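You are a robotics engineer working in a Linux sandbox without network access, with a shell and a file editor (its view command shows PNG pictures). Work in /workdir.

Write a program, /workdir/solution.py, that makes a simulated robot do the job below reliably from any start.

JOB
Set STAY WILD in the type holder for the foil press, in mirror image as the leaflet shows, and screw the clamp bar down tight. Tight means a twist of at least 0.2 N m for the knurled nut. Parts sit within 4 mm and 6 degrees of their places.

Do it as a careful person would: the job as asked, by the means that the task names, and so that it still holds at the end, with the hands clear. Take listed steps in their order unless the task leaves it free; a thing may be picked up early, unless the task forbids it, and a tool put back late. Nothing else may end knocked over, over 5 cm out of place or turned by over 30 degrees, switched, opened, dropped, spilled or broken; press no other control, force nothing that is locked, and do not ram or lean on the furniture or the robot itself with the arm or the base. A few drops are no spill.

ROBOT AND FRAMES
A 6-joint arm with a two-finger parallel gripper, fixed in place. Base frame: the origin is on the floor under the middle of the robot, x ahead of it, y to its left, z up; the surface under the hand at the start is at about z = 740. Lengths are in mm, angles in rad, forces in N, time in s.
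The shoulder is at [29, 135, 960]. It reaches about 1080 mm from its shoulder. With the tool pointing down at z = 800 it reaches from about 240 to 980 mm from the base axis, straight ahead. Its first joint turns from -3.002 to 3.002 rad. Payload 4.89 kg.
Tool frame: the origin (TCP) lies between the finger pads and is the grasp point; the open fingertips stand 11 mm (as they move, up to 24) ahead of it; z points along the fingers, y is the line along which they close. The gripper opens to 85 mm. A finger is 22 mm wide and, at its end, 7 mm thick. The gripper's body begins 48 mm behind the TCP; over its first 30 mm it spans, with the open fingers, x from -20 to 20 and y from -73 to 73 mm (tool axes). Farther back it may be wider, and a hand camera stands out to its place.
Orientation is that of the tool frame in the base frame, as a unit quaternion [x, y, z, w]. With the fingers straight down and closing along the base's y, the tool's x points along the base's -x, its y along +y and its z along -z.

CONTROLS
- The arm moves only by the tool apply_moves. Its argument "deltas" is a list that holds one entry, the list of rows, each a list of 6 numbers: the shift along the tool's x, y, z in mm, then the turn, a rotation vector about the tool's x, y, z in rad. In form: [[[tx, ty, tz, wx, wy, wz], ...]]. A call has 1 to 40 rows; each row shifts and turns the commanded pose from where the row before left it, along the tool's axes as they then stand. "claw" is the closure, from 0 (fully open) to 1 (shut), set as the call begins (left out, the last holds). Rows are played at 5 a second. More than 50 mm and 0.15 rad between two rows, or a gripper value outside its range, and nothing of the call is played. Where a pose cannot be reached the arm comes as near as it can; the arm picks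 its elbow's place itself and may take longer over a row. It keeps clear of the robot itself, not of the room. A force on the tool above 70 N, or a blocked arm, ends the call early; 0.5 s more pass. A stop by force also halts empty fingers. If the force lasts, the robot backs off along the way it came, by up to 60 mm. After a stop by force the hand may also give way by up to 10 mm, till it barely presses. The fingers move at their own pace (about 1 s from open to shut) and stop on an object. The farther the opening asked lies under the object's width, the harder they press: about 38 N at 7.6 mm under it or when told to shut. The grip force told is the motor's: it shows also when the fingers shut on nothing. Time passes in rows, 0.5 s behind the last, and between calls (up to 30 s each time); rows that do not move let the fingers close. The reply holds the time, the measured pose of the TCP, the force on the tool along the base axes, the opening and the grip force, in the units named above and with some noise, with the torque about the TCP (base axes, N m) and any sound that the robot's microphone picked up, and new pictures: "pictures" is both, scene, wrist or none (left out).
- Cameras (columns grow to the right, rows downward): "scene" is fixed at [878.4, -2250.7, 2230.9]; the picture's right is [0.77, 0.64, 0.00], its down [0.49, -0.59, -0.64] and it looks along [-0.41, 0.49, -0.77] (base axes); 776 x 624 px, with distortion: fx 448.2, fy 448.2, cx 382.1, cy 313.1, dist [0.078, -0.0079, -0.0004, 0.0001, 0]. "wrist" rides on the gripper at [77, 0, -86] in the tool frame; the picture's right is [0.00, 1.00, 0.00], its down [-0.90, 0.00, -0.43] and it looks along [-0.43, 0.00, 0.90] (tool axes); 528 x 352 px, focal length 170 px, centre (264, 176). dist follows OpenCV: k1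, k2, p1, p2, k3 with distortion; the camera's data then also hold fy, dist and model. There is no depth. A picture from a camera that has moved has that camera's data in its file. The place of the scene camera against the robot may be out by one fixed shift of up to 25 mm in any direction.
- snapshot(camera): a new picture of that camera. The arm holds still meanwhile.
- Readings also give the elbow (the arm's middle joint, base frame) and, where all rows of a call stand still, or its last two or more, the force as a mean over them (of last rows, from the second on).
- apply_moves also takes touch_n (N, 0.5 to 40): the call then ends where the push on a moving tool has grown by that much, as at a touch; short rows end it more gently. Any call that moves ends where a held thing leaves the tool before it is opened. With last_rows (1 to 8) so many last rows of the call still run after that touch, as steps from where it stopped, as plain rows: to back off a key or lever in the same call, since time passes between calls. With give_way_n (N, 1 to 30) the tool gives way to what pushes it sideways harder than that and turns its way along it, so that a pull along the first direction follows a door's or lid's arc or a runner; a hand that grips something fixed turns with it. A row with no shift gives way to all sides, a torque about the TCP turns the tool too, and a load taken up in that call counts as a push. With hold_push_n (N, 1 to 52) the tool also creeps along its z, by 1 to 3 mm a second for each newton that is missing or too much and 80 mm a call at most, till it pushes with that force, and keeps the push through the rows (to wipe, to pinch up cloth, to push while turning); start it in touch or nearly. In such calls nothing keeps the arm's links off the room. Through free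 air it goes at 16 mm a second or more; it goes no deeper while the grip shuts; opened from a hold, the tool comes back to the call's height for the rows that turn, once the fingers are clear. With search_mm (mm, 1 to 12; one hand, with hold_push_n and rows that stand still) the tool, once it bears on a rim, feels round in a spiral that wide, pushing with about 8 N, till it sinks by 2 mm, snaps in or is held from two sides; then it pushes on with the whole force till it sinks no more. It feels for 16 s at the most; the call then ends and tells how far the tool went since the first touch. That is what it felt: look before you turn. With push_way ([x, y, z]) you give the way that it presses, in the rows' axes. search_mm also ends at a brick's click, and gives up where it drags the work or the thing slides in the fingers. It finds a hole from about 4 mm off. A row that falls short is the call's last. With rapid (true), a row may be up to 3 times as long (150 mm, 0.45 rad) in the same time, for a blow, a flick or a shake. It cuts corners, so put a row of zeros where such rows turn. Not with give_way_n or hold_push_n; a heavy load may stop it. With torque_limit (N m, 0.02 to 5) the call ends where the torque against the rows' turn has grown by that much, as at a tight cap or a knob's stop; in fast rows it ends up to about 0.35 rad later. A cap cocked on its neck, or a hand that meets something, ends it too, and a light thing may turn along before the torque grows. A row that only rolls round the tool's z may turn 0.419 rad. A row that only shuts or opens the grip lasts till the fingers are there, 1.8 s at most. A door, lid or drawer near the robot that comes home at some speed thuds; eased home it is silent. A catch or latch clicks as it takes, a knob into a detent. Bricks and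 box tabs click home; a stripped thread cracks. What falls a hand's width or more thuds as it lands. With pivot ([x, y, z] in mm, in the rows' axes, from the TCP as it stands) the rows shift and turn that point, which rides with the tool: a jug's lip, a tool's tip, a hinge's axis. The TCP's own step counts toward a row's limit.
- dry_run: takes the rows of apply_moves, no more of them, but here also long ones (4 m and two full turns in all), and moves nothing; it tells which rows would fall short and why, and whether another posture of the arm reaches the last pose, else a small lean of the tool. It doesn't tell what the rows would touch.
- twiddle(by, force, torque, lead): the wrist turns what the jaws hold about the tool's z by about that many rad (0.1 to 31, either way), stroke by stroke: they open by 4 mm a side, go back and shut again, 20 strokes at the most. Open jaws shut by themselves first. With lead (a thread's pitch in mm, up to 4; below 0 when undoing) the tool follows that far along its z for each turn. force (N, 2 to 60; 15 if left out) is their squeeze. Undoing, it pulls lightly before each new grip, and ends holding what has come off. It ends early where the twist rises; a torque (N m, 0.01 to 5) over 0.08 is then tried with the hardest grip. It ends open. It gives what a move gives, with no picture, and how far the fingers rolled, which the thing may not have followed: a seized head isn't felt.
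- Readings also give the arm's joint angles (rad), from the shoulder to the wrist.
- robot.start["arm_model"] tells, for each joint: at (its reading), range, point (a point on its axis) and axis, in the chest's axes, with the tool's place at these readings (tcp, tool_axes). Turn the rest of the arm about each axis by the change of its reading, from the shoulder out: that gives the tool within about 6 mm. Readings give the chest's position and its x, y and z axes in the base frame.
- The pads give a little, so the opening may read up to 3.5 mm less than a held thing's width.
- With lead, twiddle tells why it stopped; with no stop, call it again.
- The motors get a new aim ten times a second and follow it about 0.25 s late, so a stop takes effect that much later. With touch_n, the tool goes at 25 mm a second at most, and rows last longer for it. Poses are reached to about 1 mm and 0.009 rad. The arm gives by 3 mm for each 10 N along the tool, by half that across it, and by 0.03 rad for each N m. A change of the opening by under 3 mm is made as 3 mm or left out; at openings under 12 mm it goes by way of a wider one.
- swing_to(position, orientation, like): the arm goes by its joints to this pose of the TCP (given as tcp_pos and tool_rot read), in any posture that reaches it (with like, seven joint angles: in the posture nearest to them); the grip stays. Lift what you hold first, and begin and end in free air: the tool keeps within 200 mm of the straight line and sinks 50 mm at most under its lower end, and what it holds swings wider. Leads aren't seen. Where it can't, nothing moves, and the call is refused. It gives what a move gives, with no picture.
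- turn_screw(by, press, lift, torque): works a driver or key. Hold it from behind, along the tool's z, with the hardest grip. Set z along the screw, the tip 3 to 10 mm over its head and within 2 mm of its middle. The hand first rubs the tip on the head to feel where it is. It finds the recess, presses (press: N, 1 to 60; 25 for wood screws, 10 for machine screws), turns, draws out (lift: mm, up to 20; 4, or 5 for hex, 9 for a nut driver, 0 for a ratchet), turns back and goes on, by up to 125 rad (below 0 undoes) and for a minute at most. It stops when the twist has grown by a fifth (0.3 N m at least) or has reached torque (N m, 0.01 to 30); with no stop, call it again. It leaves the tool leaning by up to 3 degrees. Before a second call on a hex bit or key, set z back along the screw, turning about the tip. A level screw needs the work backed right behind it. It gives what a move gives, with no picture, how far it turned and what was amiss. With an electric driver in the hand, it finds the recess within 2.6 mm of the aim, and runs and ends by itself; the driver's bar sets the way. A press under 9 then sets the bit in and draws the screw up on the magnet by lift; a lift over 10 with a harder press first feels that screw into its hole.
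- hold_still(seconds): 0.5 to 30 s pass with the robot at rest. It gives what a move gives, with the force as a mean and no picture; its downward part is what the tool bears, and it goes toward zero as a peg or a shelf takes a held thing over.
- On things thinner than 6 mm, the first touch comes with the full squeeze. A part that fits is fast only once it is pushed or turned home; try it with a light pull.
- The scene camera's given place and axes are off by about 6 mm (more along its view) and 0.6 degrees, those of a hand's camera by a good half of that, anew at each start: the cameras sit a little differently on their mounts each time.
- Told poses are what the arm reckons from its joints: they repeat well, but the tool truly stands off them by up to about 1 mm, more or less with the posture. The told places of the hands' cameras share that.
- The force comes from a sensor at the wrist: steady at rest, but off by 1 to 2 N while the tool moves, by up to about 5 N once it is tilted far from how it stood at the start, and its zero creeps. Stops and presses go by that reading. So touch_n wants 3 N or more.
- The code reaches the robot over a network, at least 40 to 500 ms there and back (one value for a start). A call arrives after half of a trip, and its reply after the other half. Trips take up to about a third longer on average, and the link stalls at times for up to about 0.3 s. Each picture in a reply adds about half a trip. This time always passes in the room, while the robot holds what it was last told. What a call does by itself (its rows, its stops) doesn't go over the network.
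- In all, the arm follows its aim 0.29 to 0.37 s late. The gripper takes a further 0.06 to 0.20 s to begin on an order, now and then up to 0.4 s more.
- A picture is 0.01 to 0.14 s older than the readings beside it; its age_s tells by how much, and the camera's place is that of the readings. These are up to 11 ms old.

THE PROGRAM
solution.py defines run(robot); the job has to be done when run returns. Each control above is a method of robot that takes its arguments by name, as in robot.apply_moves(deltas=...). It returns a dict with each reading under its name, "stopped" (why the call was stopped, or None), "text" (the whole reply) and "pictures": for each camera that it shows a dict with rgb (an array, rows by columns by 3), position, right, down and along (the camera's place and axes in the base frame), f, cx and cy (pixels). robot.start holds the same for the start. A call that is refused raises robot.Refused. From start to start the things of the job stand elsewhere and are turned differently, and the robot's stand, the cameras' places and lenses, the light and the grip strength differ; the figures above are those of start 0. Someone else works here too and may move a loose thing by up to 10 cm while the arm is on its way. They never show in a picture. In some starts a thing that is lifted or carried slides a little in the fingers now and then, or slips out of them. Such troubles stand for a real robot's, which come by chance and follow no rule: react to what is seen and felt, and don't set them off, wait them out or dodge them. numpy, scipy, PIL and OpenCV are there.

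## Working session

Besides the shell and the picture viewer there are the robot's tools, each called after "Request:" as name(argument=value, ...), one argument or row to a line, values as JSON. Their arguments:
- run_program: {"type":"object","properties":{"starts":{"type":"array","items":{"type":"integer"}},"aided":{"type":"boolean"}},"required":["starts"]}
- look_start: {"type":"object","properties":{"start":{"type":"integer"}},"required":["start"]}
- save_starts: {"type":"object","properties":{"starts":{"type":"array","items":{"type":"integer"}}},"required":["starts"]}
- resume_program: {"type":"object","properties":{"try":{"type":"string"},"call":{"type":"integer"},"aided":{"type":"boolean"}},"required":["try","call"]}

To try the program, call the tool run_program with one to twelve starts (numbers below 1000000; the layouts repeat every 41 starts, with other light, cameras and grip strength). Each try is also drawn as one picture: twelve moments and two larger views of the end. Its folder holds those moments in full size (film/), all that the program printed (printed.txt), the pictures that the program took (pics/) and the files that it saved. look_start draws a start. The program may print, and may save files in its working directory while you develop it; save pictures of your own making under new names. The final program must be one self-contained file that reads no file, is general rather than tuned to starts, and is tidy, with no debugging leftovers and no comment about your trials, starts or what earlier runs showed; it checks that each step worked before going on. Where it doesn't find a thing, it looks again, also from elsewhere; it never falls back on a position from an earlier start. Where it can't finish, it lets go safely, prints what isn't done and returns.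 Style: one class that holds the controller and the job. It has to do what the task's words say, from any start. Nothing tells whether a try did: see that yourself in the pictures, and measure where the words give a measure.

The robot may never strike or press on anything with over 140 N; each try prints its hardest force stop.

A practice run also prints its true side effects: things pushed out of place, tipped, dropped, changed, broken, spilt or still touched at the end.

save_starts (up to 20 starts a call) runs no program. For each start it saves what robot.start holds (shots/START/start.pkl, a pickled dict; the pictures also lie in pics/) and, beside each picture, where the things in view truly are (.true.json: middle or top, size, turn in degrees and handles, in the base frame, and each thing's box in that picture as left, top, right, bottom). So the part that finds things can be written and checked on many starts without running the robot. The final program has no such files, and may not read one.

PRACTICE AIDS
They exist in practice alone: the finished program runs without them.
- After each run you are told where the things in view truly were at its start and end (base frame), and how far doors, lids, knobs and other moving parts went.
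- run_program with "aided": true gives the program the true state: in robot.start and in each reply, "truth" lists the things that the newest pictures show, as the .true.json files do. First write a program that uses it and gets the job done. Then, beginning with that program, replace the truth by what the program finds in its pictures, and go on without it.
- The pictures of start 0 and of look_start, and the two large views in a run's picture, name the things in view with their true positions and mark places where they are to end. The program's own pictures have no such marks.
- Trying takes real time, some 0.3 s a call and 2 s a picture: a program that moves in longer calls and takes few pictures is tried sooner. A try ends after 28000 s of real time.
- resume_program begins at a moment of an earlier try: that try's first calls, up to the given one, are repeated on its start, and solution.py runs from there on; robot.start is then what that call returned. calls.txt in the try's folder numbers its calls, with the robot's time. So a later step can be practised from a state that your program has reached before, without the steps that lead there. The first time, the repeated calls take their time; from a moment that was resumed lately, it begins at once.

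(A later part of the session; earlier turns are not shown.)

```bash
cd /workdir/dev; cat src/c_core.py src/d_survey.py
```

```text
class TypeSetter:
    """The controller and the job."""

    def __init__(self, robot):
        self.robot = robot
        self.shoulder = np.add(robot.start['chest position'], robot.start['arm_model']['point'][0])
        self.white = np.zeros(len(CHANNELS))
        self.furniture = [make_part(TABLE_TOP, shift(z=TABLE), 'table')]
        self.holder, self.holder_pictures = None, []
        self.first_survey = None
        self.parts = []
        self.done = []
        self.held = self.in_doubt = None
        self.read(robot.start)
        shot = robot.start['pictures']['wrist']
        axes = Rotation.from_matrix(np.stack([shot['right'], shot['down'], shot['along']], 1))
        self.mount = self.told_mount = inverse(self.tool) @ shift(*shot['position']) @ turn(*axes.as_rotvec())
        self.lens = SimpleNamespace(f=shot['f'], centre=np.array([shot['cx'], shot['cy']]) - 0.5,
                                    size=shot['rgb'].shape[:2])

    # ------------------------------------------------------------ moving

    def read(self, reply):
        self.reply = reply
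        self.tool = shift(*reply['tcp_pos']) @ turn(*Rotation.from_quat(reply['tool_rot']).as_rotvec())
        self.opening = reply['grip_width']

    def wrist_of(self, tool):
        """For poses of the tool: the first joint's angle, the wrist's middle link, and its end from the shoulder."""
        along = tool[..., :3, 2]
        wrist = tool[..., :3, 3] - 242 * along - self.shoulder
        swing = np.arctan2(wrist[..., 1], wrist[..., 0]) - np.arcsin(134 / np.maximum(length(wrist[..., :2]), 134))
        link = unit(np.cross(along, heading(swing + np.pi / 2)))
        return swing, link, wrist - 100 * link

    def posture(self, tool):
        """For poses of the tool: the first joint's angle, the reach that is left, and the last joint's angle."""
        across, along = tool[..., :3, 0], tool[..., :3, 2]
        swing, link, forearm_end = self.wrist_of(tool)
        slack = 817 - np.hypot((forearm_end * heading(swing)).sum(-1), forearm_end[..., 2])
        roll = np.arctan2((np.cross(across, link) * along).sum(-1), -(link * across).sum(-1))
        return swing, slack, roll

    def reachable(self, tool, spare=4.0):
        _, slack, roll = self.posture(tool)
        return (slack > spare) & (np.abs(roll) < 2.95)

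    def leaned(self, tool, pivot, most):
        """The tool leaned outwards about a point by as little as brings it within reach."""
        for angle in np.arange(0, most + 0.005, 0.01):
            pose = swung(tool, pivot, angle * heading(self.bearing(pivot) - np.pi / 2))
            if self.posture(pose)[1] > 4.5:
                break
        return pose

    def bearing(self, point):
        return np.arctan2(point[1] - self.shoulder[1], point[0] - self.shoulder[0])

    def line(self, start, end, step):
        """Poses on a straight way, which rolls the hand the way round that its last joint allows."""
        (swing, _, roll), (end_swing, _, end_roll) = self.posture(start), self.posture(end)
        spin = end_roll - roll - (end_swing - swing)
        lean = twist(end @ inverse(start @ turn(z=spin)))[3:]
        way = end[:3, 3] - start[:3, 3]
        count = int(np.ceil(max(length(way) / step, (abs(spin) + length(lean)) / 0.14, 1e-3)))
        return [placed(turn(*lean * share) @ start @ turn(z=spin * share), start[:3, 3] + share * way)
                for share in np.arange(1, count + 1) / count]

    def move(self, *stops, step=45.0, opening=None, look=False, **options):
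        """Moves through some poses and eases into the last. Returns a picture from there if asked to look."""
        poses = [self.tool]
        for stop in stops:
            poses += self.line(poses[-1], stop, step)
        rows = [twist(inverse(a) @ b) for a, b in zip(poses, poses[1:])]
        if rows and (length(rows[-1][:3]) > 6 or length(rows[-1][3:]) > 0.03):
            poses[-1:-1] = [poses[-2] @ untwist(rows[-1] * share) for share in (0.6, 0.87, 0.97)]
            rows = [twist(inverse(a) @ b) for a, b in zip(poses, poses[1:])]
        rows = [row.tolist() for row in rows] + [[0.0] * 6] * (look or not rows)
        if opening is not None:
            options['claw'] = float(np.clip(1 - opening / FULL_OPENING, 0, 1))
        for first in range(0, len(rows), 40):
            pictures = 'wrist' if look and first + 40 >= len(rows) else 'none'
            self.read(self.robot.apply_moves(deltas=[rows[first:first + 40]], pictures=pictures, **options))
            if self.held and self.opening < self.held.width - 4:
                raise Mishap('the part slipped out of the fingers')
            if self.reply['stopped'] and 'touch_n' not in options:
                raise Mishap(self.reply['stopped'])
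            if self.reply['stopped']:
                break
        return self.picture() if look else None

    def feel(self, target, step=4.0, force=4.0, **options):
        """Moves slowly to a pose, and tells whether something was touched on the way."""
        self.move(target, step=step, touch_n=force, **options)
        return bool(self.reply['stopped'])

    # ------------------------------------------------------------ keeping clear

    def set_parts(self):
        """The parts that are in their places."""
        return [make_part(shape_of(name), self.places_for(name)[0], name) for name in self.done]

    def obstacles(self, but=None):
        fixtures = [self.holder, make_part(STUDS, self.holder.pose, 'studs')] if self.holder else []
        return self.furniture + fixtures + self.set_parts() + [part for part in self.parts if part is not but]

    def clearance(self, balls, obstacles, enough=20.0):
        """The least gap between balls (x, y, z, radius) and obstacles, beyond the obstacles' margins."""
        gap = enough
        for part in obstacles:
            centres, boxes = carry(inverse(part.pose), balls[:, :3]), part.shape.boxes
            bounds = np.array([[boxes[:, 0].min(0), boxes[:, 1].max(0)]])
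            near = box_distance(centres, bounds) - balls[:, 3] - part.shape.margin < gap
            if near.any():
                gap = min(gap, (box_distance(centres[near], boxes) - balls[near, 3]).min() - part.shape.margin)
        return gap

    def swept(self, tools, opening, load=None):
        """The hand at some poses, with its load and the end of the forearm, as balls in the base frame."""
        balls = hand_balls(round(opening))
        if load:
            balls = np.vstack([balls, np.c_[carry(load.pose, load.shape.points), np.zeros(len(load.shape.points))]])
        centres = carry(np.array(tools), balls[:, :3]).reshape(-1, 3)
        swing, _, forearm_end = self.wrist_of(np.array(tools))
        joints = np.vstack([self.shoulder + forearm_end - side * heading(swing + np.pi / 2) for side in (0, 67, 134)])
        return np.vstack([np.c_[centres, np.tile(balls[:, 3], len(tools))], np.c_[joints, np.full(len(joints), 65)]])

    def route(self, target, opening):
        """Stops on the way to a pose that keep the hand and its load clear of everything known."""
        def aside(tool, height, pull):
            inwards = -pull * heading(self.bearing(tool[:3, 3]))
            return shift(*inwards + max(0, height - tool[2, 3]) * UP) @ tool

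        def gap(tools):
            return self.clearance(self.swept(tools, opening, self.held), obstacles)

        obstacles = self.obstacles()
        wanted = min(8, gap([self.tool]) - 1, gap([target]) - 1)
        low, top = sorted((self.tool[2, 3], target[2, 3]))
        best = None
        for rise, pull in sorted(itertools.product((low - top, 0, 25, 60, 110, 170), (0, 40, 100, 180)),
                                 key=lambda way: max(way[0], -1) + 0.5 * way[1]):
            stops = [aside(self.tool, top + rise, pull), aside(target, top + rise, pull), target]
            stops = [stop for stop in stops[:2] if min(apart(stop, end)[0] for end in (self.tool, target)) > 1] + [target]
            tools = [tool for start, end in zip([self.tool] + stops, stops) for tool in self.line(start, end, 12)]
            merit = min(gap(tools) - wanted, self.posture(np.array(tools))[1].min())
            if best is None or merit > best[0]:
                best = merit, stops
            if merit >= 0:
                break
        return best[1]

    def travel(self, target, opening=None, look=False):
        """Goes to a pose in free air by a clear route."""
        widest = max(self.opening, opening or 0)
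        if opening is not None and self.clearance(self.swept([self.tool], widest), self.obstacles()) < 0:
            self.move(shift(z=40) @ self.tool)
        return self.move(*self.route(target, widest), opening=opening, look=look)

    # ------------------------------------------------------------ seeing

    def picture(self):
        """A picture from where the hand is."""
        if 'wrist' not in (self.reply.get('pictures') or {}):
            self.read(self.robot.apply_moves(deltas=[[[0.0] * 6]], pictures='wrist'))
        return SimpleNamespace(rgb=self.reply['pictures']['wrist']['rgb'].astype(np.float32), tool=self.tool,
                               free=free_pixels(self.lens, self.mount, self.opening))

    def camera(self, picture):
        return picture.tool @ self.mount

    def colours(self, rgb):
        """The colour channels along the first axis, with the table's grey as zero."""
        return np.moveaxis(channels_of(rgb) - self.white, -1, 0).astype(np.float32)

    def unhidden(self, eye, points, covers):
        """Which points no part hides from the eye."""
        seen = np.ones(len(points), bool)
        for part in covers:
            local = carry(inverse(part.pose), np.vstack([eye, points]))
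            seen &= ray_entry(local[0], local[1:] - local[0], part.shape.boxes + [[0.15], [-0.15]]).min(1) > 1
        return seen

    def measure_edges(self, picture, part, reach, covers, creases):
        """Seeks a part's edges in a picture, up to reach pixels from where its pose puts them.

        Each row tells for one point of an edge: the miss, its weight, whether it is on a mark or on
        a crease, and how it changes with the part's pose and with the camera's mount.
        """
        shape, camera = part.shape, self.camera(picture)
        view = inverse(camera) @ part.pose
        eye = inverse(view)[:3, 3]
        points = carry(view, shape.points)
        pixels = project(self.lens, points)
        marked = shape.rises.any(1)
        zoom = np.clip(0.85 * self.lens.f / np.maximum(np.median(points[:, 2]), 20), 1, 3)
        index = np.flatnonzero((points[:, 2] > 20) & (sample(picture.free, pixels) > 3 + zoom * reach / 2)
                               & facing(shape, eye))
        index = index[self.unhidden(camera[:3, 3], carry(part.pose, shape.points[index]), [part, *covers])]
        points, pixels, marked = points[index], pixels[index], marked[index]
        along = unit(project(self.lens, points + 0.1 * shape.tangents[index] @ view[:3, :3].T) - pixels)
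        normals = along[:, ::-1] * (1, -1)

        def coloured(at):
            rays = np.c_[(at - self.lens.centre) / self.lens.f, np.ones(len(at))] @ view[:3, :3]
            entry = ray_entry(eye, rays, shape.boxes)
            return 1.0 * (np.isfinite(entry.min(1)) & (entry.argmin(1) < shape.coloured))

        rises = project(self.lens, points + 0.1 * shape.rises[index] @ view[:3, :3].T) - pixels
        sides = np.where(marked, np.sign((rises * normals).sum(1)),
                         coloured(pixels + 0.3 * normals) - coloured(pixels - 0.3 * normals))
        sides *= shape.channels[index] != ANY
        use = (sides != 0) | marked | creases
        if not use.any():
            return np.zeros((0, 16))
        index, points, pixels, along, normals, sides, marked = (
            values[use] for values in (index, points, pixels, along, normals, sides, marked))

        offsets = np.arange(-reach - 1.5, reach + 1.6, 0.5)
        probes = pixels[:, None] + zoom * offsets[:, None] * normals[:, None]
        profiles = sum(sample(picture.rgb, probes + side * along[:, None]) for side in (-0.6, 0.6)) / 2
        contrast = length(profiles[:, 4:] - profiles[:, :-4]) / (profiles.mean((1, 2)) + 20)[:, None]
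        levels = (np.log(profiles + 6) * CHANNELS[shape.channels[index], None]).sum(-1) * sides[:, None]
        signed = np.sqrt(contrast * np.maximum(levels[:, 4:] - levels[:, :-4], 0))
        response = np.where(sides[:, None] != 0, signed, 0.6 * contrast)
        before, here, after = response[:, :-2], response[:, 1:-1], response[:, 2:]
        offsets = offsets[3:-3]
        crests = here * (here >= before) * (here > after)
        best = np.arange(len(index)), (crests * np.exp(-0.7 * (offsets / reach) ** 2)).argmax(1)
        bend = np.minimum(before[best] - 2 * here[best] + after[best], -1e-6)
        misses = offsets[best[1]] + np.clip(0.25 * (before[best] - after[best]) / bend, -0.25, 0.25)
        slopes = np.c_[normals, -(normals * points[:, :2]).sum(1) / points[:, 2]] * self.lens.f / points[:, 2:] / zoom
        turned = slopes @ view[:3, :3]
        return np.c_[misses, ramp(crests[best], 0.05, 0.25), marked, (sides == 0) & ~marked,
                     turned, np.cross(shape.points[index], turned), -slopes, -np.cross(points, slopes)]

    def fit_together(self, sightings, reaches, covers=(), creases=False, calibrate=False):
        """Parts with their poses fitted to pictures, and with the share of their edges that these bear out.

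        A sighting is (part, pictures, give). To calibrate, the camera's mount is fitted too.
        """
        fits = [make_part(part.shape, part.pose, part.name) for part, _, _ in sightings]
        gives = [give for _, _, give in sightings] + [MOUNT_GIVE if calibrate else FIXED]
        stiffness = block_diag(*[np.linalg.inv(give @ give.T) for give in gives])
        for reach in reaches:
            found = [np.vstack([self.measure_edges(picture, fit, reach, covers, creases) for picture in pictures]
                               + [np.zeros((0, 16))])
                     for fit, (_, pictures, _) in zip(fits, sightings)]
            owners = np.repeat(np.arange(len(fits)), [len(edges) for edges in found])
            misses, weights, marked, crease, *slopes = np.vstack(found).T
            slopes = np.vstack([np.multiply(slopes[:6], owners == k) for k in range(len(fits))] + slopes[6:]).T
            strayed = np.concatenate([twist(inverse(part.pose) @ fit.pose) for fit, (part, _, _) in zip(fits, sightings)]
                                     + [twist(inverse(self.told_mount) @ self.mount) * calibrate])
            step = np.zeros(len(stiffness))
            for _ in range(3):
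                trust = weights * (1 - 0.7 * crease) / (1 + (3 * (misses - slopes @ step) / reach) ** 2)
                step = np.linalg.solve(slopes.T * trust @ slopes + stiffness,
                                       slopes.T @ (trust * misses) - stiffness @ strayed)
            if calibrate:
                self.mount = self.mount @ untwist(step[-6:])
            agree = weights * np.exp(-((misses - slopes @ step) / 0.9) ** 2)
            for k, fit in enumerate(fits):
                fit.pose = fit.pose @ untwist(step[6 * k:6 * k + 6])
                kinds = [(owners == k) & kind for kind in (crease == 0, marked == 1, crease == 1)]
                fit.support, fit.mark_support, fit.crease_support = (agree[kind].sum() / (kind.sum() + 3) for kind in kinds)
                fit.count = kinds[0].sum()
        return fits

    def fit(self, part, pictures, give, reaches=(4, 2.5, 1.5, 1.5), **options):
        return self.fit_together([(part, pictures, give)], reaches, **options)[0]

    # ------------------------------------------------------------ mapping the table

    def overlook(self, bearing, radius, height):
        """A picture of the table, taken at a bearing and a radius from the arm's first joint."""
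        camera = pointing_down(bearing + np.pi) @ turn(y=-0.25) @ self.mount
        position = self.shoulder * (1, 1, 0) + radius * heading(bearing) + (TABLE + height) * UP
        return self.travel(placed(camera, position) @ inverse(self.mount), FULL_OPENING, look=True)

    def map_frame(self, bearing):
        return shift(*self.shoulder[:2], TABLE) @ turn(z=bearing) @ shift(300, -MAP_SIZE[0] * MAP_PIXEL / 2)

    def top_view(self, pictures, frame, height, slant=1.7, prepare=None):
        """The median of pictures that are laid flat onto a level some height above the table."""
        rows, columns = np.indices(MAP_SIZE) * MAP_PIXEL
        grid = carry(frame, np.dstack([columns, rows, np.full(MAP_SIZE, height)])).astype(np.float32)
        layers = []
        for picture in pictures:
            camera = self.camera(picture).astype(np.float32)
            rays = grid - camera[:3, 3]
            points = rays @ camera[:3, :3]
            pixels = project(self.lens, points)
            layer = sample(picture.rgb, pixels)
            layer = prepare(layer) if prepare else layer
            layer[(sample(picture.free, pixels) < 7) | (length(rays[..., :2]) > -slant * rays[..., 2])] = np.nan
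            layers.append(layer)
        layers = np.sort(layers, 0)
        middle = np.maximum(np.isfinite(layers).sum(0, keepdims=True) - 1, 0) // 2
        return np.nan_to_num(np.take_along_axis(layers, middle, 0)[0])

    def match_rail(self, pictures, bearing):
        frame = self.map_frame(bearing)
        red = ramp(self.colours(self.top_view(pictures, frame, RAIL_TOP, slant=2.5))[RED], 0.35, 0.7)
        flanks = np.vstack([patch(-130, 130, 11, 21), patch(-130, 130, -21, -11)])
        ends = np.vstack([patch(138, 165, -5, 5), patch(-165, -138, -5, 5)])
        return match_pattern(frame, [(red, patch(-128, 128, -3, 3), 1), (red, flanks, -1), (red, ends, -0.5)], True)

    def find_rail(self):
        """Looks round until the holder's red rail lies ahead, and returns the rail's pose."""
        first = self.bearing(self.tool[:3, 3])
        for offset in (0, 0.6, -0.6, 1.2, -1.2, 1.8, -1.8):
            bearing = np.clip(first + offset, -2.4, 2.4)
            for _ in range(3):
                rail, score = self.match_rail([self.overlook(bearing, 540, 420)], bearing)
                if score < 0.4:
                    break
                if score > 0.75 and abs(self.bearing(rail[:3, 3]) - bearing) < 0.3:
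                    return rail
                bearing = self.bearing(rail[:3, 3])
        raise RuntimeError('the type holder was not found')

    def fit_holder(self, rail, pictures, calibrate):
        """Fits the holder to its rail, on that side of the rail where its other edges show."""
        offset = shift(y=-HOLDER.boxes[0, :, 1].mean())
        sides = [make_part(HOLDER, rail @ turn(z=yaw) @ offset, 'holder') for yaw in (0, np.pi)]
        sides = [self.fit(side, pictures, LEVEL, (9, 6, 4, 2.5, 1.5), calibrate=calibrate) for side in sides]
        sides = [self.fit(side, pictures, FIXED, (1.5,), creases=True) for side in sides]
        holder = max(sides, key=lambda side: side.crease_support)
        return self.fit(holder, pictures, LEVEL, (2, 1.5, 1.5), calibrate=calibrate)

    def find_holder(self):
        """Finds the holder, and calibrates the hand camera by looking at it with the hand turned all ways."""
        for _ in range(3):
            rail = self.find_rail()
            bearing = self.bearing(rail[:3, 3])
            pictures = [self.picture()]
            for k, roll in enumerate(np.radians((-155, -100, -40, 40, 100, 155))):
                position = rail[:3, 3] - 40 * heading(bearing) + (95, 150)[k % 2] * UP
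                pictures.append(self.travel(placed(pointing_down(bearing + np.pi + roll), position), look=True))
            holder = self.fit_holder(rail, pictures, calibrate=True)
            if holder.support > 0.6:
                self.holder, self.holder_pictures = holder, pictures
                return
            self.mount = self.told_mount
        raise RuntimeError('the type holder could not be measured')

    def match_furniture(self, pictures, frame):
        """The boards, the leaflet and the tote, as far as they show."""
        low, middle, high = (self.colours(self.top_view(pictures, frame, z)) for z in (BOARD_HEIGHT, 26, 58))
        found = []
        wood = ramp(low[BRASS], 0.12, 0.24) + ramp(low[BLUE], 0.3, 0.5)
        around = np.array([point for point in patch(-144, 144, -114, 114, 3) if (np.abs(point) > (132, 102)).any()])
        within = np.array([point for point in patch(-128, 128, -98, 98, 3) if (np.abs(point) > (116, 86)).any()])
        for _ in range(2):
            pose, score = match_pattern(frame, [(wood, within, 1), (wood, around, -1)], True)
            if score > 0.55:
                found.append(make_part(BOARD, pose, 'board'))
                paint_out(wood, inverse(frame) @ pose, 125, 95)

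        def stripe(start, end, half):
            return np.vstack([np.linspace(start, end, 60) + (0, side) for side in (-half, 0, half)]) * (1, np.sin(LEAFLET_LEAN))

        red, blue = ramp(middle[RED], 0.3, 0.7), ramp(high[BLUE], 0.3, 0.7)
        pose, score = match_pattern(frame, [
            (red, stripe((8, 30.5), (192, 30.5), 3), 0.3), (red, stripe((-184, 53), (-28, 26), 3), 0.2),
            (blue, stripe((9, 65.5), (192, 65.5), 7), 0.3), (blue, stripe((-176, 80), (-26, 55), 6), 0.2),
            (red, patch(-20, 2, 8, 22), -0.1), (red, patch(198, 220, 8, 22), -0.1)])
        if score > 0.28:
            found.append(make_part(LEAFLET, pose @ turn(x=np.pi / 2 - LEAFLET_LEAN), 'leaflet'))
        self.note('leaflet', score)

        edges = ramp(self.top_view(pictures, frame, TOTE_HEIGHT, 2.2, edge_strength)[..., 0], 0.01, 0.06)
        cloth = ramp(np.maximum(high[BRASS] - 0.45, -high[RED] - 0.08), 0, 0.15)

        def rim(grow):
            sides = [patch(x, x + 0.1, -200, 200) for x in (-122 - grow, 122 + grow)]
            return np.vstack(sides + [patch(-95, 95, y, y + 0.1) for y in (-227 - grow, 227 + grow)])

        pose, score = match_pattern(frame, [(edges, rim(0), 1), (edges, rim(7), -0.5), (edges, rim(-7), -0.5),
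                                            (cloth, patch(-100, 100, -200, 200, 5), 0.7), (cloth, rim(12), -0.7)], True)
        self.note('tote', score)
        if score > 0.3:
            found.append(make_part(TOTE, pose, 'tote'))
        return found

    def note(self, *words):
        pass
```

```bash
cd /workdir/dev; cat src/e_spots.py src/f_ident.py
```

```text
    def on_open_table(self, point):
        """Whether a point is within reach and not on the leaflet or in the tote."""
        tall = [part for part in self.furniture if part.shape is TOTE or part.shape is LEAFLET]
        return (330 < length(point[:2] - self.shoulder[:2]) < 1100
                and self.clearance(np.array([[*point[:2], TABLE + 15, 0]]), tall) > 0)

    def depth_along(self, eye, rays, parts):
        """How far rays run from the eye before they meet one of some parts, in lengths of the ray."""
        depths = [ray_entry(carry(inverse(part.pose), eye[None])[0], rays @ part.pose[:3, :3], part.shape.boxes).min(1)
                  for part in parts]
        return np.min(depths + [np.full(len(rays), np.inf)], 0)

    def ground(self, point):
        """The height of the table, board, holder or set part under a point."""
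        above = np.r_[point[:2], TABLE + 100]
        bases = [part for part in self.furniture if part.name in ('table', 'board')] + [self.holder]
        return above[2] - self.depth_along(above, -UP[None], bases + self.set_parts())[0]

    def spots(self, frame, score, floor):
        """The places on the open table where a map peaks."""
        points = [carry(frame, np.r_[peak * MAP_PIXEL, 0][None])[0] for peak in peaks(score, floor, 13)]
        return [np.r_[point[:2], self.ground(point)] for point in points if self.on_open_table(point)]

    def block_spots(self, frame, colours):
        """Places with brass that is not part of the line as set so far."""
        brass = ramp(colours[BRASS], 0.5, 0.75)
        for part in self.set_parts():
            if part.name in WIDTH:
                paint_out(brass, inverse(frame) @ part.pose, WIDTH[part.name] / 2 + 2, 24)
        return self.spots(frame, cv2.GaussianBlur(brass, (0, 0), 3.5), 0.3)

    def nut_spots(self, pictures, frame, colours):
        """Grey places that lie on wood, have a dark hole or have newly gained edges, the likeliest for a nut first."""
        radii = length(np.moveaxis(np.indices((23, 23)) - 11, 0, -1)) * MAP_PIXEL

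        def mean(layer, inner, outer):
            kernel = ((radii >= inner) & (radii < outer)).astype(np.float32)
            return cv2.filter2D(layer, -1, kernel / kernel.sum())

        grey = 1 - ramp(np.abs(colours[[RED, BRASS, BLUE]]).max(0), 0.12, 0.3)
        wood = ramp(colours[BRASS], 0.12, 0.24)
        hole = ramp(mean(colours[BRIGHT], 6, 10) - mean(colours[BRIGHT], 0, 3), 0, 0.25)
        edges, first_edges = (ramp(self.top_view(views, frame, 18, prepare=edge_strength)[..., 0], 0.005, 0.04)
                              for views in (pictures, self.first_survey))
        signs = mean(wood, 15, 21) + 0.5 * hole + 0.5 * mean(edges, 0, 14)
        fresh = np.maximum(mean(edges - first_edges, 0, 14), 0)
        return self.spots(frame, mean(grey, 0, 10) * signs + 2.5 * ramp(mean(grey, 0, 14), 0.3, 0.7) * fresh, 0.8)

    def bar_spot(self, frame, colours):
        """The level pose on the table that fits a long blue strip best."""
        blue = ramp(colours[BLUE], 0.35, 0.7)
        flanks = np.vstack([patch(-126, 126, 17, 27), patch(-126, 126, -27, -17)])
        ends = np.vstack([patch(130, 145, -12, 12), patch(-145, -130, -12, 12)])
        return match_pattern(frame, [(blue, patch(-124, 124, -10, 10), 1), (blue, flanks, -1), (blue, ends, -0.5)], True)[0]

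    def survey(self):
        """Maps the table from a fan of views. Returns where blocks and nuts seem to lie, and the bar's pose."""
        bearing = self.bearing(self.holder.pose[:3, 3])
        side = np.copysign(1, self.bearing(self.tool[:3, 3]) - bearing)
        pictures = [self.overlook(bearing + side * offset, 540, 420) for offset in np.linspace(0.9, -0.9, 6)]
        pictures += [self.overlook(bearing + side * offset, 660, 280) for offset in np.linspace(-0.72, 0.72, 7)]
        self.first_survey = self.first_survey or pictures

        frame = self.map_frame(bearing)
        top = self.top_view(pictures, frame, 22)
        beside = np.vstack([patch(-130, 130, 45, 70), patch(-130, 130, -70, -45)])
        beside = carry(inverse(frame) @ self.holder.pose, np.insert(beside, 2, 0, axis=1))
        self.white = np.median(channels_of(sample(top, beside[:, :2] / MAP_PIXEL)), 0)
        self.furniture[1:] = max(self.match_furniture(pictures, frame), self.furniture[1:], key=len)
        colours = self.colours(top)
        return self.block_spots(frame, colours), self.nut_spots(pictures, frame, colours), self.bar_spot(frame, colours)

    # ------------------------------------------------------------ close looks

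    def shows(self, picture, point):
        """Whether a picture shows a point and its surroundings closely, and from above."""
        camera = self.camera(picture)
        ray = camera[:3, 3] - point
        pixel = project(self.lens, carry(inverse(camera), point[None]))
        return (length(ray) < 215 and ray[2] > 0.72 * length(ray) and sample(picture.free, pixel)[0] > 26
                and self.unhidden(camera[:3, 3], point[None], self.furniture)[0])

    def look_closely(self, point, pictures, count=3):
        """Pictures of a point from different sides: those of the list that show it, and new ones, which join the list."""
        bearing = self.bearing(point)
        lens_free = free_pixels(self.lens, self.mount, FULL_OPENING)
        cameras = []
        for roll, lean, height in itertools.product((0, 0.9, -0.9, 1.8, -1.8, 2.7, -2.7), (0, 0.25, 0.5), (140, 175)):
            camera = turn(z=bearing) @ turn(y=-lean) @ pointing_down(np.pi + roll) @ self.mount
            cameras += [placed(camera, point + (*offset, height))
                        for offset in np.vstack([ring(radius, 8, start=bearing, end=bearing + 2 * np.pi) for radius in (35, 75)])]
        views = [SimpleNamespace(tool=camera @ inverse(self.mount), free=lens_free) for camera in cameras]
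        views = [view for view in views if self.reachable(view.tool, 12) and self.shows(view, point)]

        def direction(view):
            return unit(self.camera(view)[:3, 3] - point)

        def novelty(view, others):
            return min([length(direction(view) - direction(other)) for other in others] + [0.65])

        good = []
        for picture in reversed(pictures):
            if self.shows(picture, point) and novelty(picture, good) > 0.3:
                good.append(picture)
        obstacles = self.obstacles()
        while len(good) < count and views:
            def cost(view):
                distance, angle = apart(self.tool, view.tool)
                return distance / 400 + angle / 2 + length(self.camera(view)[:3, 3] - point) / 100 - 5 * novelty(view, good)

            views.sort(key=cost)
            while views and self.clearance(self.swept([views[0].tool], FULL_OPENING), obstacles) < 6:
                views.pop(0)
            if views:
                pictures.append(self.travel(views.pop(0).tool, FULL_OPENING, look=True))
                good.append(pictures[-1])
        return good[:count + 1]

    # ------------------------------------------------------------ telling what lies where

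    def outline_planes(self, picture, point):
        """Planes (normal, offset) through the camera that touch the patch of brass seen near a point."""
        camera = self.camera(picture)
        rows, columns = np.indices(self.lens.size)
        rays = unit(np.dstack([(np.dstack([columns, rows]) - self.lens.centre) / self.lens.f, np.ones(rows.shape)]))
        miss = length(np.cross(rays, carry(inverse(camera), point[None])[0]))
        near = miss < 48
        in_line = np.zeros(self.lens.size, bool)
        in_line[near] = self.depth_along(camera[:3, 3], rays[near] @ camera[:3, :3].T, self.set_parts()) < np.inf
        free = np.minimum(picture.free, cv2.distanceTransform(np.uint8(~in_line), cv2.DIST_L2, 3))
        brass = (self.colours(picture.rgb)[BRASS] > 0.47) & (free > 3) & near
        _, labels = cv2.connectedComponents(brass.astype(np.uint8))
        votes = np.bincount(labels.ravel(), (brass * np.exp(-(miss / 14) ** 2)).ravel())
        if votes.max() < 15:
            return np.zeros((0, 4))
        inside = labels == votes.argmax()
        ahead = unit(rays[inside].mean(0))
        right = unit(np.cross((0, 1, 0), ahead))
        sideways = ring(1, 16) @ np.array([right, np.cross(ahead, right)])
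        slopes = rays[inside] @ sideways.T / (rays[inside] @ ahead)[:, None]
        whole = ((free > 5) & (miss < 46))[inside][slopes.argmax(0)]
        normals = unit(sideways - slopes.max(0)[:, None] * ahead)[whole] @ camera[:3, :3].T
        return np.c_[normals, normals @ camera[:3, 3]]

    def block_guesses(self, planes, point, letter, firmness):
        """Poses that make a block touch its outline's planes, each with its misfit; firmness keeps them level."""
        shape = block_shape(letter)
        corners = np.vstack([list(itertools.product(*box.T)) for box in shape.boxes]
                            + [[(x, y, BLOCK_HEIGHT) for x in shape.boxes[0, :, 0] * 0.6 for y in (-15, 7)]]) - shape.middle
        turns = Rotation.from_matrix([(turn(z=yaw) @ lie)[:3, :3] for lie in shape.lies for yaw in np.arange(12) * np.pi / 6])
        places, strayed = np.tile(point, (len(turns), 1)), np.zeros((len(turns), 6))
        stiffness = np.array([1e-4, 1e-4, 1e-3, firmness, firmness, 3])
        for tolerance in (8, 5, 3, 2, 1.5, 1.5):
            spokes = corners @ turns.as_matrix().transpose(0, 2, 1)
            touching = np.take_along_axis(spokes, (planes[:, :3] @ spokes.transpose(0, 2, 1)).argmax(2)[..., None], 1)
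            misses = planes[:, 3] - ((touching + places[:, None]) * planes[:, :3]).sum(-1)
            slopes = np.dstack([np.broadcast_to(planes[:, :3], touching.shape), np.cross(touching, planes[:, :3])])
            weighted = slopes.transpose(0, 2, 1) / (1 + (misses[:, None] / tolerance) ** 2)
            steps = np.linalg.solve(weighted @ slopes + np.diag(stiffness),
                                    weighted @ misses[..., None] - (stiffness * strayed)[..., None])[..., 0]
            places, turns, strayed = places + steps[:, :3], Rotation.from_rotvec(steps[:, 3:]) * turns, strayed + steps
        lowest = places[:, 2] + spokes[..., 2].min(1)
        afloat = lowest - np.clip(lowest, TABLE - 2, max(self.ground(point), TABLE + BOARD_HEIGHT) + 2)
        misfits = np.log1p((misses / 1.2) ** 2).mean(1) + np.repeat([0, 0.1, 0.1, 0.25, 0.25, 0.25], 12) + 0.01 * afloat ** 2
        guesses = []
        for k in np.argsort(misfits)[:20]:
            pose = shift(*places[k]) @ turn(*turns[k].as_rotvec()) @ shift(*-shape.middle)
            if all(apart(pose, guess.pose)[1] > 0.25 for _, guess in guesses):
                guesses.append((misfits[k], make_part(shape, pose, letter)))
        return guesses[:3]

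    def fit_resting(self, part, pictures):
        """Fits a block that lies at rest on level ground, unless the pictures show that it leans."""
        loose = self.fit(part, pictures, LOOSE, (5, 3, 2, 1.5))
        flat = min(loose, part, key=lambda fit: length(settling(fit)))
        flat = make_part(flat.shape, swung(flat.pose, middle_of(flat), settling(flat)), flat.name)
        flat = self.fit(flat, pictures, sliding_give(flat.pose[2, :3], 10), (5, 3, 2, 1.5))
        return loose if length(settling(loose)) > 0.14 and loose.support > flat.support + 0.03 else flat

    def fit_lying(self, name, points, pictures, turns):
        """The best fit of a part that lies in any of its ways, with its middle over one of some points."""
        shape, fits = shape_of(name), []
        for lie, point in itertools.product(shape.lies, points):
            alike = shape is NUT and abs(lie[2, 2]) > 0.99
            for yaw in np.arange(1 if alike else turns) * 2 * np.pi / turns:
                guess = make_part(shape, turn(z=yaw) @ lie @ shift(*-shape.middle), name)
                guess.pose = shift(*point[:2], point[2] - lowest_of(guess)) @ guess.pose
                fits.append(self.fit(guess, pictures, sliding_give(lie[2, :3], 2), (6, 4, 2.5, 1.5)))
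        return max(fits, key=lambda fit: fit.count * (fit.support - shape.plain))

    def letters_left(self):
        return [letter for letter in LINE if letter not in self.done]

    def read_block(self, point, pictures, thorough=False):
        """For each letter that is left the best fit of its block to what lies at a point, with the evidence for it."""
        def weigh(fit, misfit):
            afloat = np.abs(lowest_of(fit) - np.array([TABLE, TABLE + BOARD_HEIGHT, self.ground(point)])).min()
            fit.evidence = (fit.count * (fit.support - 0.35) / len(pictures) - 20 * misfit
                            + 30 * max(fit.mark_support - 0.5, 0) - 3 * max(afloat - 1, 0))
            best[fit.name] = max(fit, best.get(fit.name, fit), key=lambda other: other.evidence)

        planes = np.vstack([self.outline_planes(picture, point) for picture in pictures] + [np.zeros((0, 4))])
        if len(planes) < 20:
            return {}
        guesses = [guess for letter in self.letters_left() for firmness in (40, 4000)
                   for guess in self.block_guesses(planes, point, letter, firmness)]
        least, closest = min(guesses, key=lambda guess: guess[0])
        best = {}
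        for misfit, guess in guesses:
            if misfit < least + 0.6:
                weigh(self.fit_resting(guess, pictures), misfit - least)
        if thorough:
            middle = middle_of(closest)
            for letter in self.letters_left():
                weigh(self.fit_lying(letter, [np.r_[middle[:2], self.ground(middle)]], pictures, 18), 0.1)
        return best

    def read_nut(self, point, pictures):
        """The nut that lies at a point, if there is one. Where that is unclear, it is looked at from more sides."""
        points = [np.r_[point[:2] + offset, self.ground(point)] for offset in [(0, 0), *ring(6, 5), *ring(12, 9)]]
        for count in (3, 5):
            views = self.look_closely(points[0] + 12 * UP, pictures, count)
            nut = self.fit_lying('nut', points, views, 12)
            if not 0.27 < nut.support < 0.48:
                break
        loose = self.fit(nut, views, LOOSE, (5, 3, 2, 1.5))
        self.note('nut', len(views), point, nut.pose[:3, 3], np.degrees(np.arccos(min(1, nut.pose[2, 2]))), nut.support, nut.count, 'loose', np.degrees(np.arccos(min(1, loose.pose[2, 2]))), loose.support)
        if loose.support > nut.support + 0.05 and loose.pose[:3, 2] @ nut.pose[:3, 2] < np.cos(0.27):
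            nut = loose
        nut.pose = nut.pose @ turn(z=np.arctan2(nut.pose[2, 1], nut.pose[2, 0]))
        return nut if nut.support > 0.3 else None

    def read_bar(self, pose, heights=(0, 8, 16, 30)):
        """The bar that lies at about a pose, or at one of some heights above it, if there is one."""
        ends = carry(pose, np.array([(-100, 0, 8 + np.mean(heights)), (100, 0, 8 + np.mean(heights))]))
        pictures = [picture for end in ends for picture in self.look_closely(end, [], 2)]
        guesses = [make_part(BAR, shift(z=height) @ pose, 'bar') for height in heights]
        fits = [self.fit(guess, pictures, UNROLLED, (9, 6, 4, 2.5, 1.5)) for guess in guesses]
        bar = max(fits, key=lambda fit: fit.support)
        loose = self.fit(bar, pictures, LOOSE)
        self.note('bar', bar.pose[:3, 3], bar.pose[2, :2], bar.support, bar.mark_support, 'loose', loose.pose[2, :2], loose.support)
        if loose.support > bar.support + 0.05 and abs(loose.pose[2, 1]) > 0.2:
            bar = loose
        return bar if bar.support > 0.4 else None

    def known(self, name):
        """The loose parts that are known and would do for a step."""
        return [part for part in self.parts if part.name and part.shape is shape_of(name)]

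    def occupied(self, point, distance):
        """Whether a known loose part or a nut on its stud lies within a distance of a point, seen from above."""
        parts = self.parts + [part for part in self.set_parts() if part.shape is NUT]
        return any(length((middle_of(part) - point)[:2]) < distance for part in parts)

    def forget(self, part):
        self.parts = [other for other in self.parts if other is not part]

    def add_block(self, point, pictures):
        """Reads the block at a point, and gives each loose block the letter that suits it best, all considered."""
        for count in (3, 5):
            readings = self.read_block(point, self.look_closely(point, pictures, count), thorough=count > 3)
            best = max(readings.values(), key=lambda fit: fit.evidence, default=None)
            self.note('block', count, point, *[f'{f.name}:{f.evidence:.0f}/{np.degrees(np.arccos(min(1, f.pose[2, 2]))):.0f}' for f in sorted(readings.values(), key=lambda f: -f.evidence)[:3]])
            if best and best.evidence > 18:
                break
        if best is None or best.evidence < 4:
            return
        letters = self.letters_left()
        self.parts.append(make_part(best.shape, best.pose))
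        self.parts[-1].readings = readings
        blocks = [part for part in self.parts if hasattr(part, 'readings')]
        evidence = [[block.readings[letter].evidence if letter in block.readings else -50 for letter in letters]
                    for block in blocks]
        chosen = dict(zip(*linear_sum_assignment(np.array(evidence), maximize=True)))
        for k, block in enumerate(blocks):
            fit = block.readings.get(letters[chosen[k]]) if k in chosen else None
            if fit is None:
                block.name = None
            elif fit.name != block.name:
                block.shape, block.pose, block.name = fit.shape, fit.pose, fit.name

    def recalibrate(self, readings, pictures):
        """Refines the camera's mount, and the holder with it, on blocks whose letters read clearly."""
        fits = [max(reading.values(), key=lambda fit: fit.evidence) for reading in readings if reading]
        sightings = [(fit, [picture for picture in pictures if self.shows(picture, middle_of(fit))], LOOSE)
                     for fit in fits if fit.mark_support > 0.5 and upright(fit)]
        sightings = [sighting for sighting in sightings if sighting[1]]
        self.holder = self.fit_together([(self.holder, self.holder_pictures, sliding_give(UP, 1.0)), *sightings],
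                                        (3, 2.5, 2, 1.5, 1.5), calibrate=True)[0]
        self.note('recal', len(sightings), self.holder.pose[:3, 3], self.holder.support, twist(inverse(self.told_mount) @ self.mount) * [1, 1, 1, 100, 100, 100])

    def find_nuts(self, spots, pictures):
        """Looks at one spot after the other until the missing nuts are plainly seen, and keeps the likeliest."""
        missing = sum(name not in self.done for name in NUTS) - len(self.known(NUTS[0]))
        found = []
        for spot in spots:
            if sum(nut.support > 0.36 for nut in found) < missing and not self.occupied(spot, 24):
                nut = self.read_nut(spot, pictures)
                if nut and not self.occupied(middle_of(nut), 18):
                    found.append(nut)
                    self.parts.append(nut)
        for nut in sorted(found, key=lambda nut: -nut.support)[missing:]:
            self.forget(nut)

    def take_stock(self):
        """Maps the table, forgets the loose parts that are gone, and looks closely at what is new."""
        block_spots, nut_spots, bar_pose = self.survey()
        for part in self.parts:
            spots = [bar_pose[:3, 3]] if part.shape is BAR else nut_spots if part.shape is NUT else block_spots
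            if part.name is None or not any(length((middle_of(part) - spot)[:2]) < 22 for spot in spots):
                self.forget(part)
        block_spots = [spot for spot in block_spots if self.letters_left() and not self.occupied(spot, 22)]
        block_spots.sort(key=lambda spot: abs(self.bearing(spot) - self.bearing(self.tool[:3, 3])))
        lumps = [make_part(LUMP, shift(*spot)) for spot in block_spots + nut_spots[:2]]
        self.parts += lumps
        pictures = []
        views = [(spot + 12 * UP, self.look_closely(spot + 12 * UP, pictures)) for spot in block_spots]
        if len(views) > 4:
            self.recalibrate([self.read_block(*view) for view in views], pictures)
        for point, _ in views:
            self.add_block(point, pictures)
        for lump in lumps:
            self.forget(lump)
        self.find_nuts(nut_spots[:16 if 'bar' in self.done else 4], pictures)
        if 'bar' not in self.done and not self.known('bar'):
            self.parts += filter(None, [self.read_bar(bar_pose)])
        self.note('stock', *[f'{p.name}{middle_of(p).round().astype(int)}/{np.degrees(np.arccos(min(1, p.pose[2, 2]))):.0f}' for p in self.parts])
```

```bash
cd /workdir/dev; cat src/g_plan.py; cat tail.py d2.py d3.py ed.py
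```

```text
    # ------------------------------------------------------------ planning grasps

    def places_for(self, name):
        """The poses, all as good as each other, in which a part is to end."""
        if name in NUTS:
            seat = shift((STUD_X, -STUD_X)[NUTS.index(name)], STUD_Y, LEDGE_TOP + BAR_HEIGHT)
            return [self.holder.pose @ seat @ turn(z=yaw) for yaw in np.arange(12) * np.pi / 6]
        if name == 'bar':
            return [self.holder.pose @ shift(0, STUD_Y, LEDGE_TOP) @ turn(z=yaw) for yaw in (0, np.pi)]
        x = POCKET_END - sum(WIDTH[letter] for letter in LINE[:LINE.index(name)]) - WIDTH[name] / 2
        return [self.holder.pose @ shift(x, (POCKET_FRONT + POCKET_BACK) / 2, FLOOR)]

    def best_place(self, name, grasp):
        """That place for a part where the hand has room and its last joint is least turned, if there is one."""
        tall = [part for part in self.furniture if part.name in ('tote', 'leaflet')]
        options = []
        for place in self.places_for(name):
            tool = self.leaned(place @ grasp.tool, place[:3, 3], 0.1)
            gap = self.clearance(self.swept([tool, shift(z=HOVER) @ tool], grasp.width + 14), tall, 30)
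            if gap > 0 and self.reachable(tool):
                options.append((abs(self.posture(tool)[2] + 0.3) - gap / 20, place))
        return min(options, key=lambda option: option[0])[1] if options else None

    def approach(self, part, grasp, skew=(0, 0, 0)):
        """The tool's pose for a grasp and an opening with which the hand can come and go, or None.

        skew turns the fingers out of line with the part, which then has to yield as they close.
        """
        tool = part.pose @ grasp.tool @ swung(np.eye(4), pads_at(grasp.width), skew)
        if self.posture(tool)[1] < -250 * part.shape.play:
            return None
        tool = self.leaned(tool, middle_of(part), part.shape.play)
        tools = np.array([tool @ shift(z=-HOVER * share) for share in (0, 0.3, 0.6, 1)]
                         + [shift(z=HOVER * share) @ tool for share in (0.5, 1)])
        others = self.obstacles(part)
        if (-tool[2, 2] < np.cos(MOST_TILT) or not self.reachable(tool) or not self.reachable(tools, -8).all()
                or self.clearance(self.swept([tool], grasp.width), others, 1) < 0):
            return None
        for opening in grasp.width + np.array([20, 14, 9]):
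            if any(skew) and self.clearance(self.swept(tools[:4], opening), [part]) < 0:
                break
            gap = self.clearance(self.swept(tools, opening), others, 4)
            if gap >= 0:
                merit = grasp.merit + gap / 4 + (opening - grasp.width) / 10 - abs(self.posture(tool)[2]) / 10
                return SimpleNamespace(grasp=grasp, tool=tool, opening=opening, merit=merit)
        return None

    def direct_approach(self, part):
        """The best approach with which a part can go straight to its place, or None."""
        options = [self.approach(part, grasp) for grasp in part.shape.fitting]
        step = NUTS[NUTS[0] in self.done] if part.shape is NUT else part.name
        options = [option for option in options if option and self.best_place(step, option.grasp) is not None]
        return max(options, default=None, key=lambda option: option.merit)

    def all_grasps(self, part):
        """The grasps that come from above and leave enough of the part's faces between the pads, firmest first."""
        grasps = list(part.shape.fitting)
        for (frame, width, face), angle in itertools.product(part.shape.grips, np.radians(np.arange(0, 360, 7.5))):
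            axes = frame @ turn(y=angle)
            tilt = np.arccos(np.clip(-(part.pose @ axes)[2, 2], -1, 1))
            if tilt > MOST_TILT:
                continue
            points = carry(inverse(axes) @ frame, np.insert(face, 1, 0, axis=1))
            middle = carry(inverse(axes), part.shape.middle[None])[0]
            for side, depth in itertools.product(np.arange(-14, 14.1, 1.75), np.arange(-10, 12.1, 1.5)):
                pressed = points[(np.abs(points[:, 0] - side) < 11) & (points[:, 2] < depth)]
                if len(pressed) > 20:
                    merit = (2 * np.log(min(len(pressed), 250) / 250) - length((pressed.mean(0) - middle)[::2]) / 10
                             - abs(side - pressed[:, 0].mean()) / 10 - tilt)
                    grasps.append(make_grasp(axes @ shift(side, 0, depth - tip_ahead(width)), width, merit))
        return sorted(grasps, key=lambda grasp: -grasp.merit)

    def clears(self, part, grasp, poses):
        """Whether a grasp keeps the fingers off the rest of the part, and off the ground in each of its poses."""
        balls = hand_balls(round(grasp.width))
        for pose in poses:
            tool = pose @ grasp.tool
            floor = lowest_of(make_part(part.shape, pose))
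            if -tool[2, 2] < np.cos(MOST_TILT) or (carry(tool, balls[:, :3])[:, 2] - balls[:, 3]).min() < floor + 1.7:
                return False
        balls = hand_balls(round(grasp.width + 6))
        balls = np.c_[carry(grasp.tool, balls[:, :3]), balls[:, 3]]
        return self.clearance(balls, [make_part(part.shape, shift())]) >= 0

    def free_spots(self, part):
        """A few level spots with room all round, on the boards or else beside the holder."""
        on_board = np.insert(patch(-105, 105, -75, 75, 15), 2, BOARD_HEIGHT, axis=1)
        beside = np.array([(x, y, 0) for x in (-60, 0, 60) for y in (-85, 85)])
        spots = [carry(board.pose, on_board) for board in self.furniture if board.shape is BOARD]
        spots = np.vstack(spots or [carry(self.holder.pose, beside)])
        others = [other for other in self.obstacles(part) if other.name not in ('board', 'table')]
        room = np.array([self.clearance(np.array([[*spot + 10 * UP, 0]]), others, 70) for spot in spots])
        merits = (room - np.maximum(length((spots - self.shoulder)[:, :2]) - 700, 0) / 5
                  - length(spots - middle_of(part)) / 30)
        chosen = []
        for spot in spots[np.argsort(-merits)]:
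            if len(chosen) < 3 and all(length(spot - other) > 50 for other in chosen):
                chosen.append(spot)
        return chosen

    def stand_for(self, part, grasp, rest, spots):
        """A pose on a free spot in which a part can be put down, and from where it can go on; or None."""
        start = part.pose @ grasp.tool
        for spot in spots:
            poses = [shift(*spot) @ turn(z=yaw) @ rest for yaw in np.arange(18) * np.pi / 9]
            for pose in sorted(poses, key=lambda pose: apart(start, pose @ grasp.tool)[1]):
                with self.supposing(part, pose) as moved:
                    option = self.approach(moved, grasp)
                    body = np.insert(carry(shift(z=4) @ pose, part.shape.points), 3, 0, axis=1)
                    if (option and self.reachable(option.tool, 20) and option.opening > grasp.width + 10
                            and self.clearance(body, self.obstacles(moved)) > 0):
                        if self.direct_approach(moved) if upright(moved) else self.detour(moved, part.shape.rests[:1]):
                            return pose
        return None

    @contextmanager
    def supposing(self, part, pose):
        """Lets the planning go on as if a part lay at another pose."""
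        parts, moved = self.parts, make_part(part.shape, pose, part.name)
        self.parts = [other for other in parts if other is not part] + [moved]
        try:
            yield moved
        finally:
            self.parts = parts

    def detour(self, part, rests, skew=0.0):
        """An approach to a part with which it can be put down in a better way, and that way; or None."""
        grasps, spots = self.all_grasps(part)[::5 if skew else 1], self.free_spots(part)
        skews = np.insert(ring(skew, 8 if skew else 1), 1, 0, axis=1)
        for rest in rests:
            usable = (make_grasp(grasp.tool @ turn(z=flip), grasp.width, grasp.merit) for grasp in grasps
                      if self.clears(part, grasp, [rest, part.pose]) for flip in (0, np.pi))
            options = filter(None, (self.approach(part, grasp, skew) for grasp in usable for skew in skews))
            for option in sorted(itertools.islice(options, 24), key=lambda option: -option.merit)[:6]:
                if self.stand_for(part, option.grasp, rest, spots) is not None:
                    return option, rest
        return None



# ---- development logger
import pickle, time, traceback
class Recorder:
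    def __init__(s, robot):
        s.J = None; s.S = {}; s._r = robot; s.Refused = robot.Refused; s.log = []; s.start = s._keep('start', {}, robot.start)
    def _keep(s, name, args, reply):
        J = s.J; P = lambda p: (p.name, p.pose.copy()) if p is not None else None
        if J is not None and J.holder: s.S[len(s.log) - 1] = dict(mount=J.mount.copy(), white=J.white.copy(), holder=P(J.holder), furniture=[P(p) for p in J.furniture], parts=[P(p) for p in J.parts if p.name], done=list(J.done), held=P(J.held), width=getattr(J.held, 'width', None))
        l = {k: v for k, v in reply.items()}; l['call'] = name; l['args'] = args
        if l.get('pictures'): l['pictures'] = {k: v for k, v in l['pictures'].items() if k == 'wrist'}
        s.log.append(l); return {k: v for k, v in reply.items() if k != 'truth'}
    def __getattr__(s, name):
        return lambda **a: s._keep(name, a, getattr(s._r, name)(**a))
def run(robot):
    np.set_printoptions(precision=2, suppress=True, linewidth=220, legacy='1.25')
    rec = Recorder(robot); out = open('out.txt', 'w')
    def note(self, *w):
        print('%4d %6.1f' % (len(rec.log) - 1, rec.log[-1]['t']), *[round(float(x), 2) if isinstance(x, (float, np.floating)) else x for x in w], file=out, flush=True)
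    TypeSetter.note = note
    J = TypeSetter(rec); rec.J = J; t0 = time.process_time()
    try: dev(J)
    except Exception: traceback.print_exc(file=out); print('CRASH', traceback.format_exc()[-300:])
    finally:
        J.note('cpu', time.process_time() - t0); pickle.dump(rec.log, open('log.pkl', 'wb')); pickle.dump(rec.S, open('state.pkl', 'wb'))
def dev(J): J.run()
# stress test: drops parts on the way, does not screw the nuts down
class Cap(BaseException): pass
def dev(J):
    seed = int(abs(J.robot.start['truth'][0]['centre'][0]) + 7 * abs(J.tool[0, 3])) if 'truth' in J.robot.start else int(abs(J.tool[0, 3] * 13 + J.tool[1, 3] * 7))
    rng = np.random.default_rng(seed + SALT)
    plan = {str(n): 1 for n in rng.choice(list(LINE), NBLOCK, replace=False)}
    plan.update({'bar': int(rng.random() < PBAR), NUTS[0]: NNUT, NUTS[1]: NNUT})
    hover, read = J.hover_over, J.read
    def capped(reply):
        read(reply)
        if reply['t'] > CAP: raise Cap()
    def hover_over(name, height):
        if plan.get(name, 0) > 0:
            plan[name] -= 1
            target = J.tool_for(J.best_place(name, J.held_grasp()) @ shift(z=height))
            stops = J.route(target, J.opening)
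            poses = [t for a, b in zip([J.tool] + stops, stops) for t in J.line(a, b, 20)]
            cut = max(1, int(len(poses) * rng.uniform(*SHARE)))
            J.move(*poses[:cut:2], poses[cut - 1])
            tilt = 0 if name == 'bar' else rng.uniform(0.5, 1.0) * rng.choice([1, 1, -1])
            pose = shift(z=25 * (tilt != 0)) @ J.tool @ turn(y=-tilt)
            if tilt and J.reachable(pose) and J.clearance(J.swept([pose], 45), J.obstacles()) > 3: J.move(pose)
            J.note('INJECT', name, tilt, J.held_in(J.holder.pose))
            J.held = None
            J.move(shift(*unit(poses[min(cut, len(poses) - 1)][:3, 3] - poses[cut - 1][:3, 3]) * (20, 20, 0)) @ J.tool, opening=J.opening + 16)
            raise Mishap('dropped for the test')
        return hover(name, height)
    def set_nut(name):
        place = J.hover_over(name, 35); J.lower_onto_stud(place); J.let_go(36); J.back_off(50)
    J.hover_over, J.read, J.set_nut = hover_over, capped, set_nut
    try: J.run()
    except Cap: J.note('CAPPED'); print('capped')
SALT, NBLOCK, PBAR, NNUT, SHARE, CAP = 1, 3, 0.3, 1, (0.2, 1.0), 2600
def sub(f,a,b):
    s=open('/workdir/dev/src/'+f).read(); assert s.count(a)==1,(f,a,s.count(a))
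    open('/workdir/dev/src/'+f,'w').write(s.replace(a,b))
def between(f,a,b,new):
    s=open('/workdir/dev/src/'+f).read(); assert s.count(a)==1,(f,a,s.count(a)); i=s.index(a); j=s.index(b,i) if b else len(s)
    open('/workdir/dev/src/'+f,'w').write(s[:i]+new+s[j:])
```

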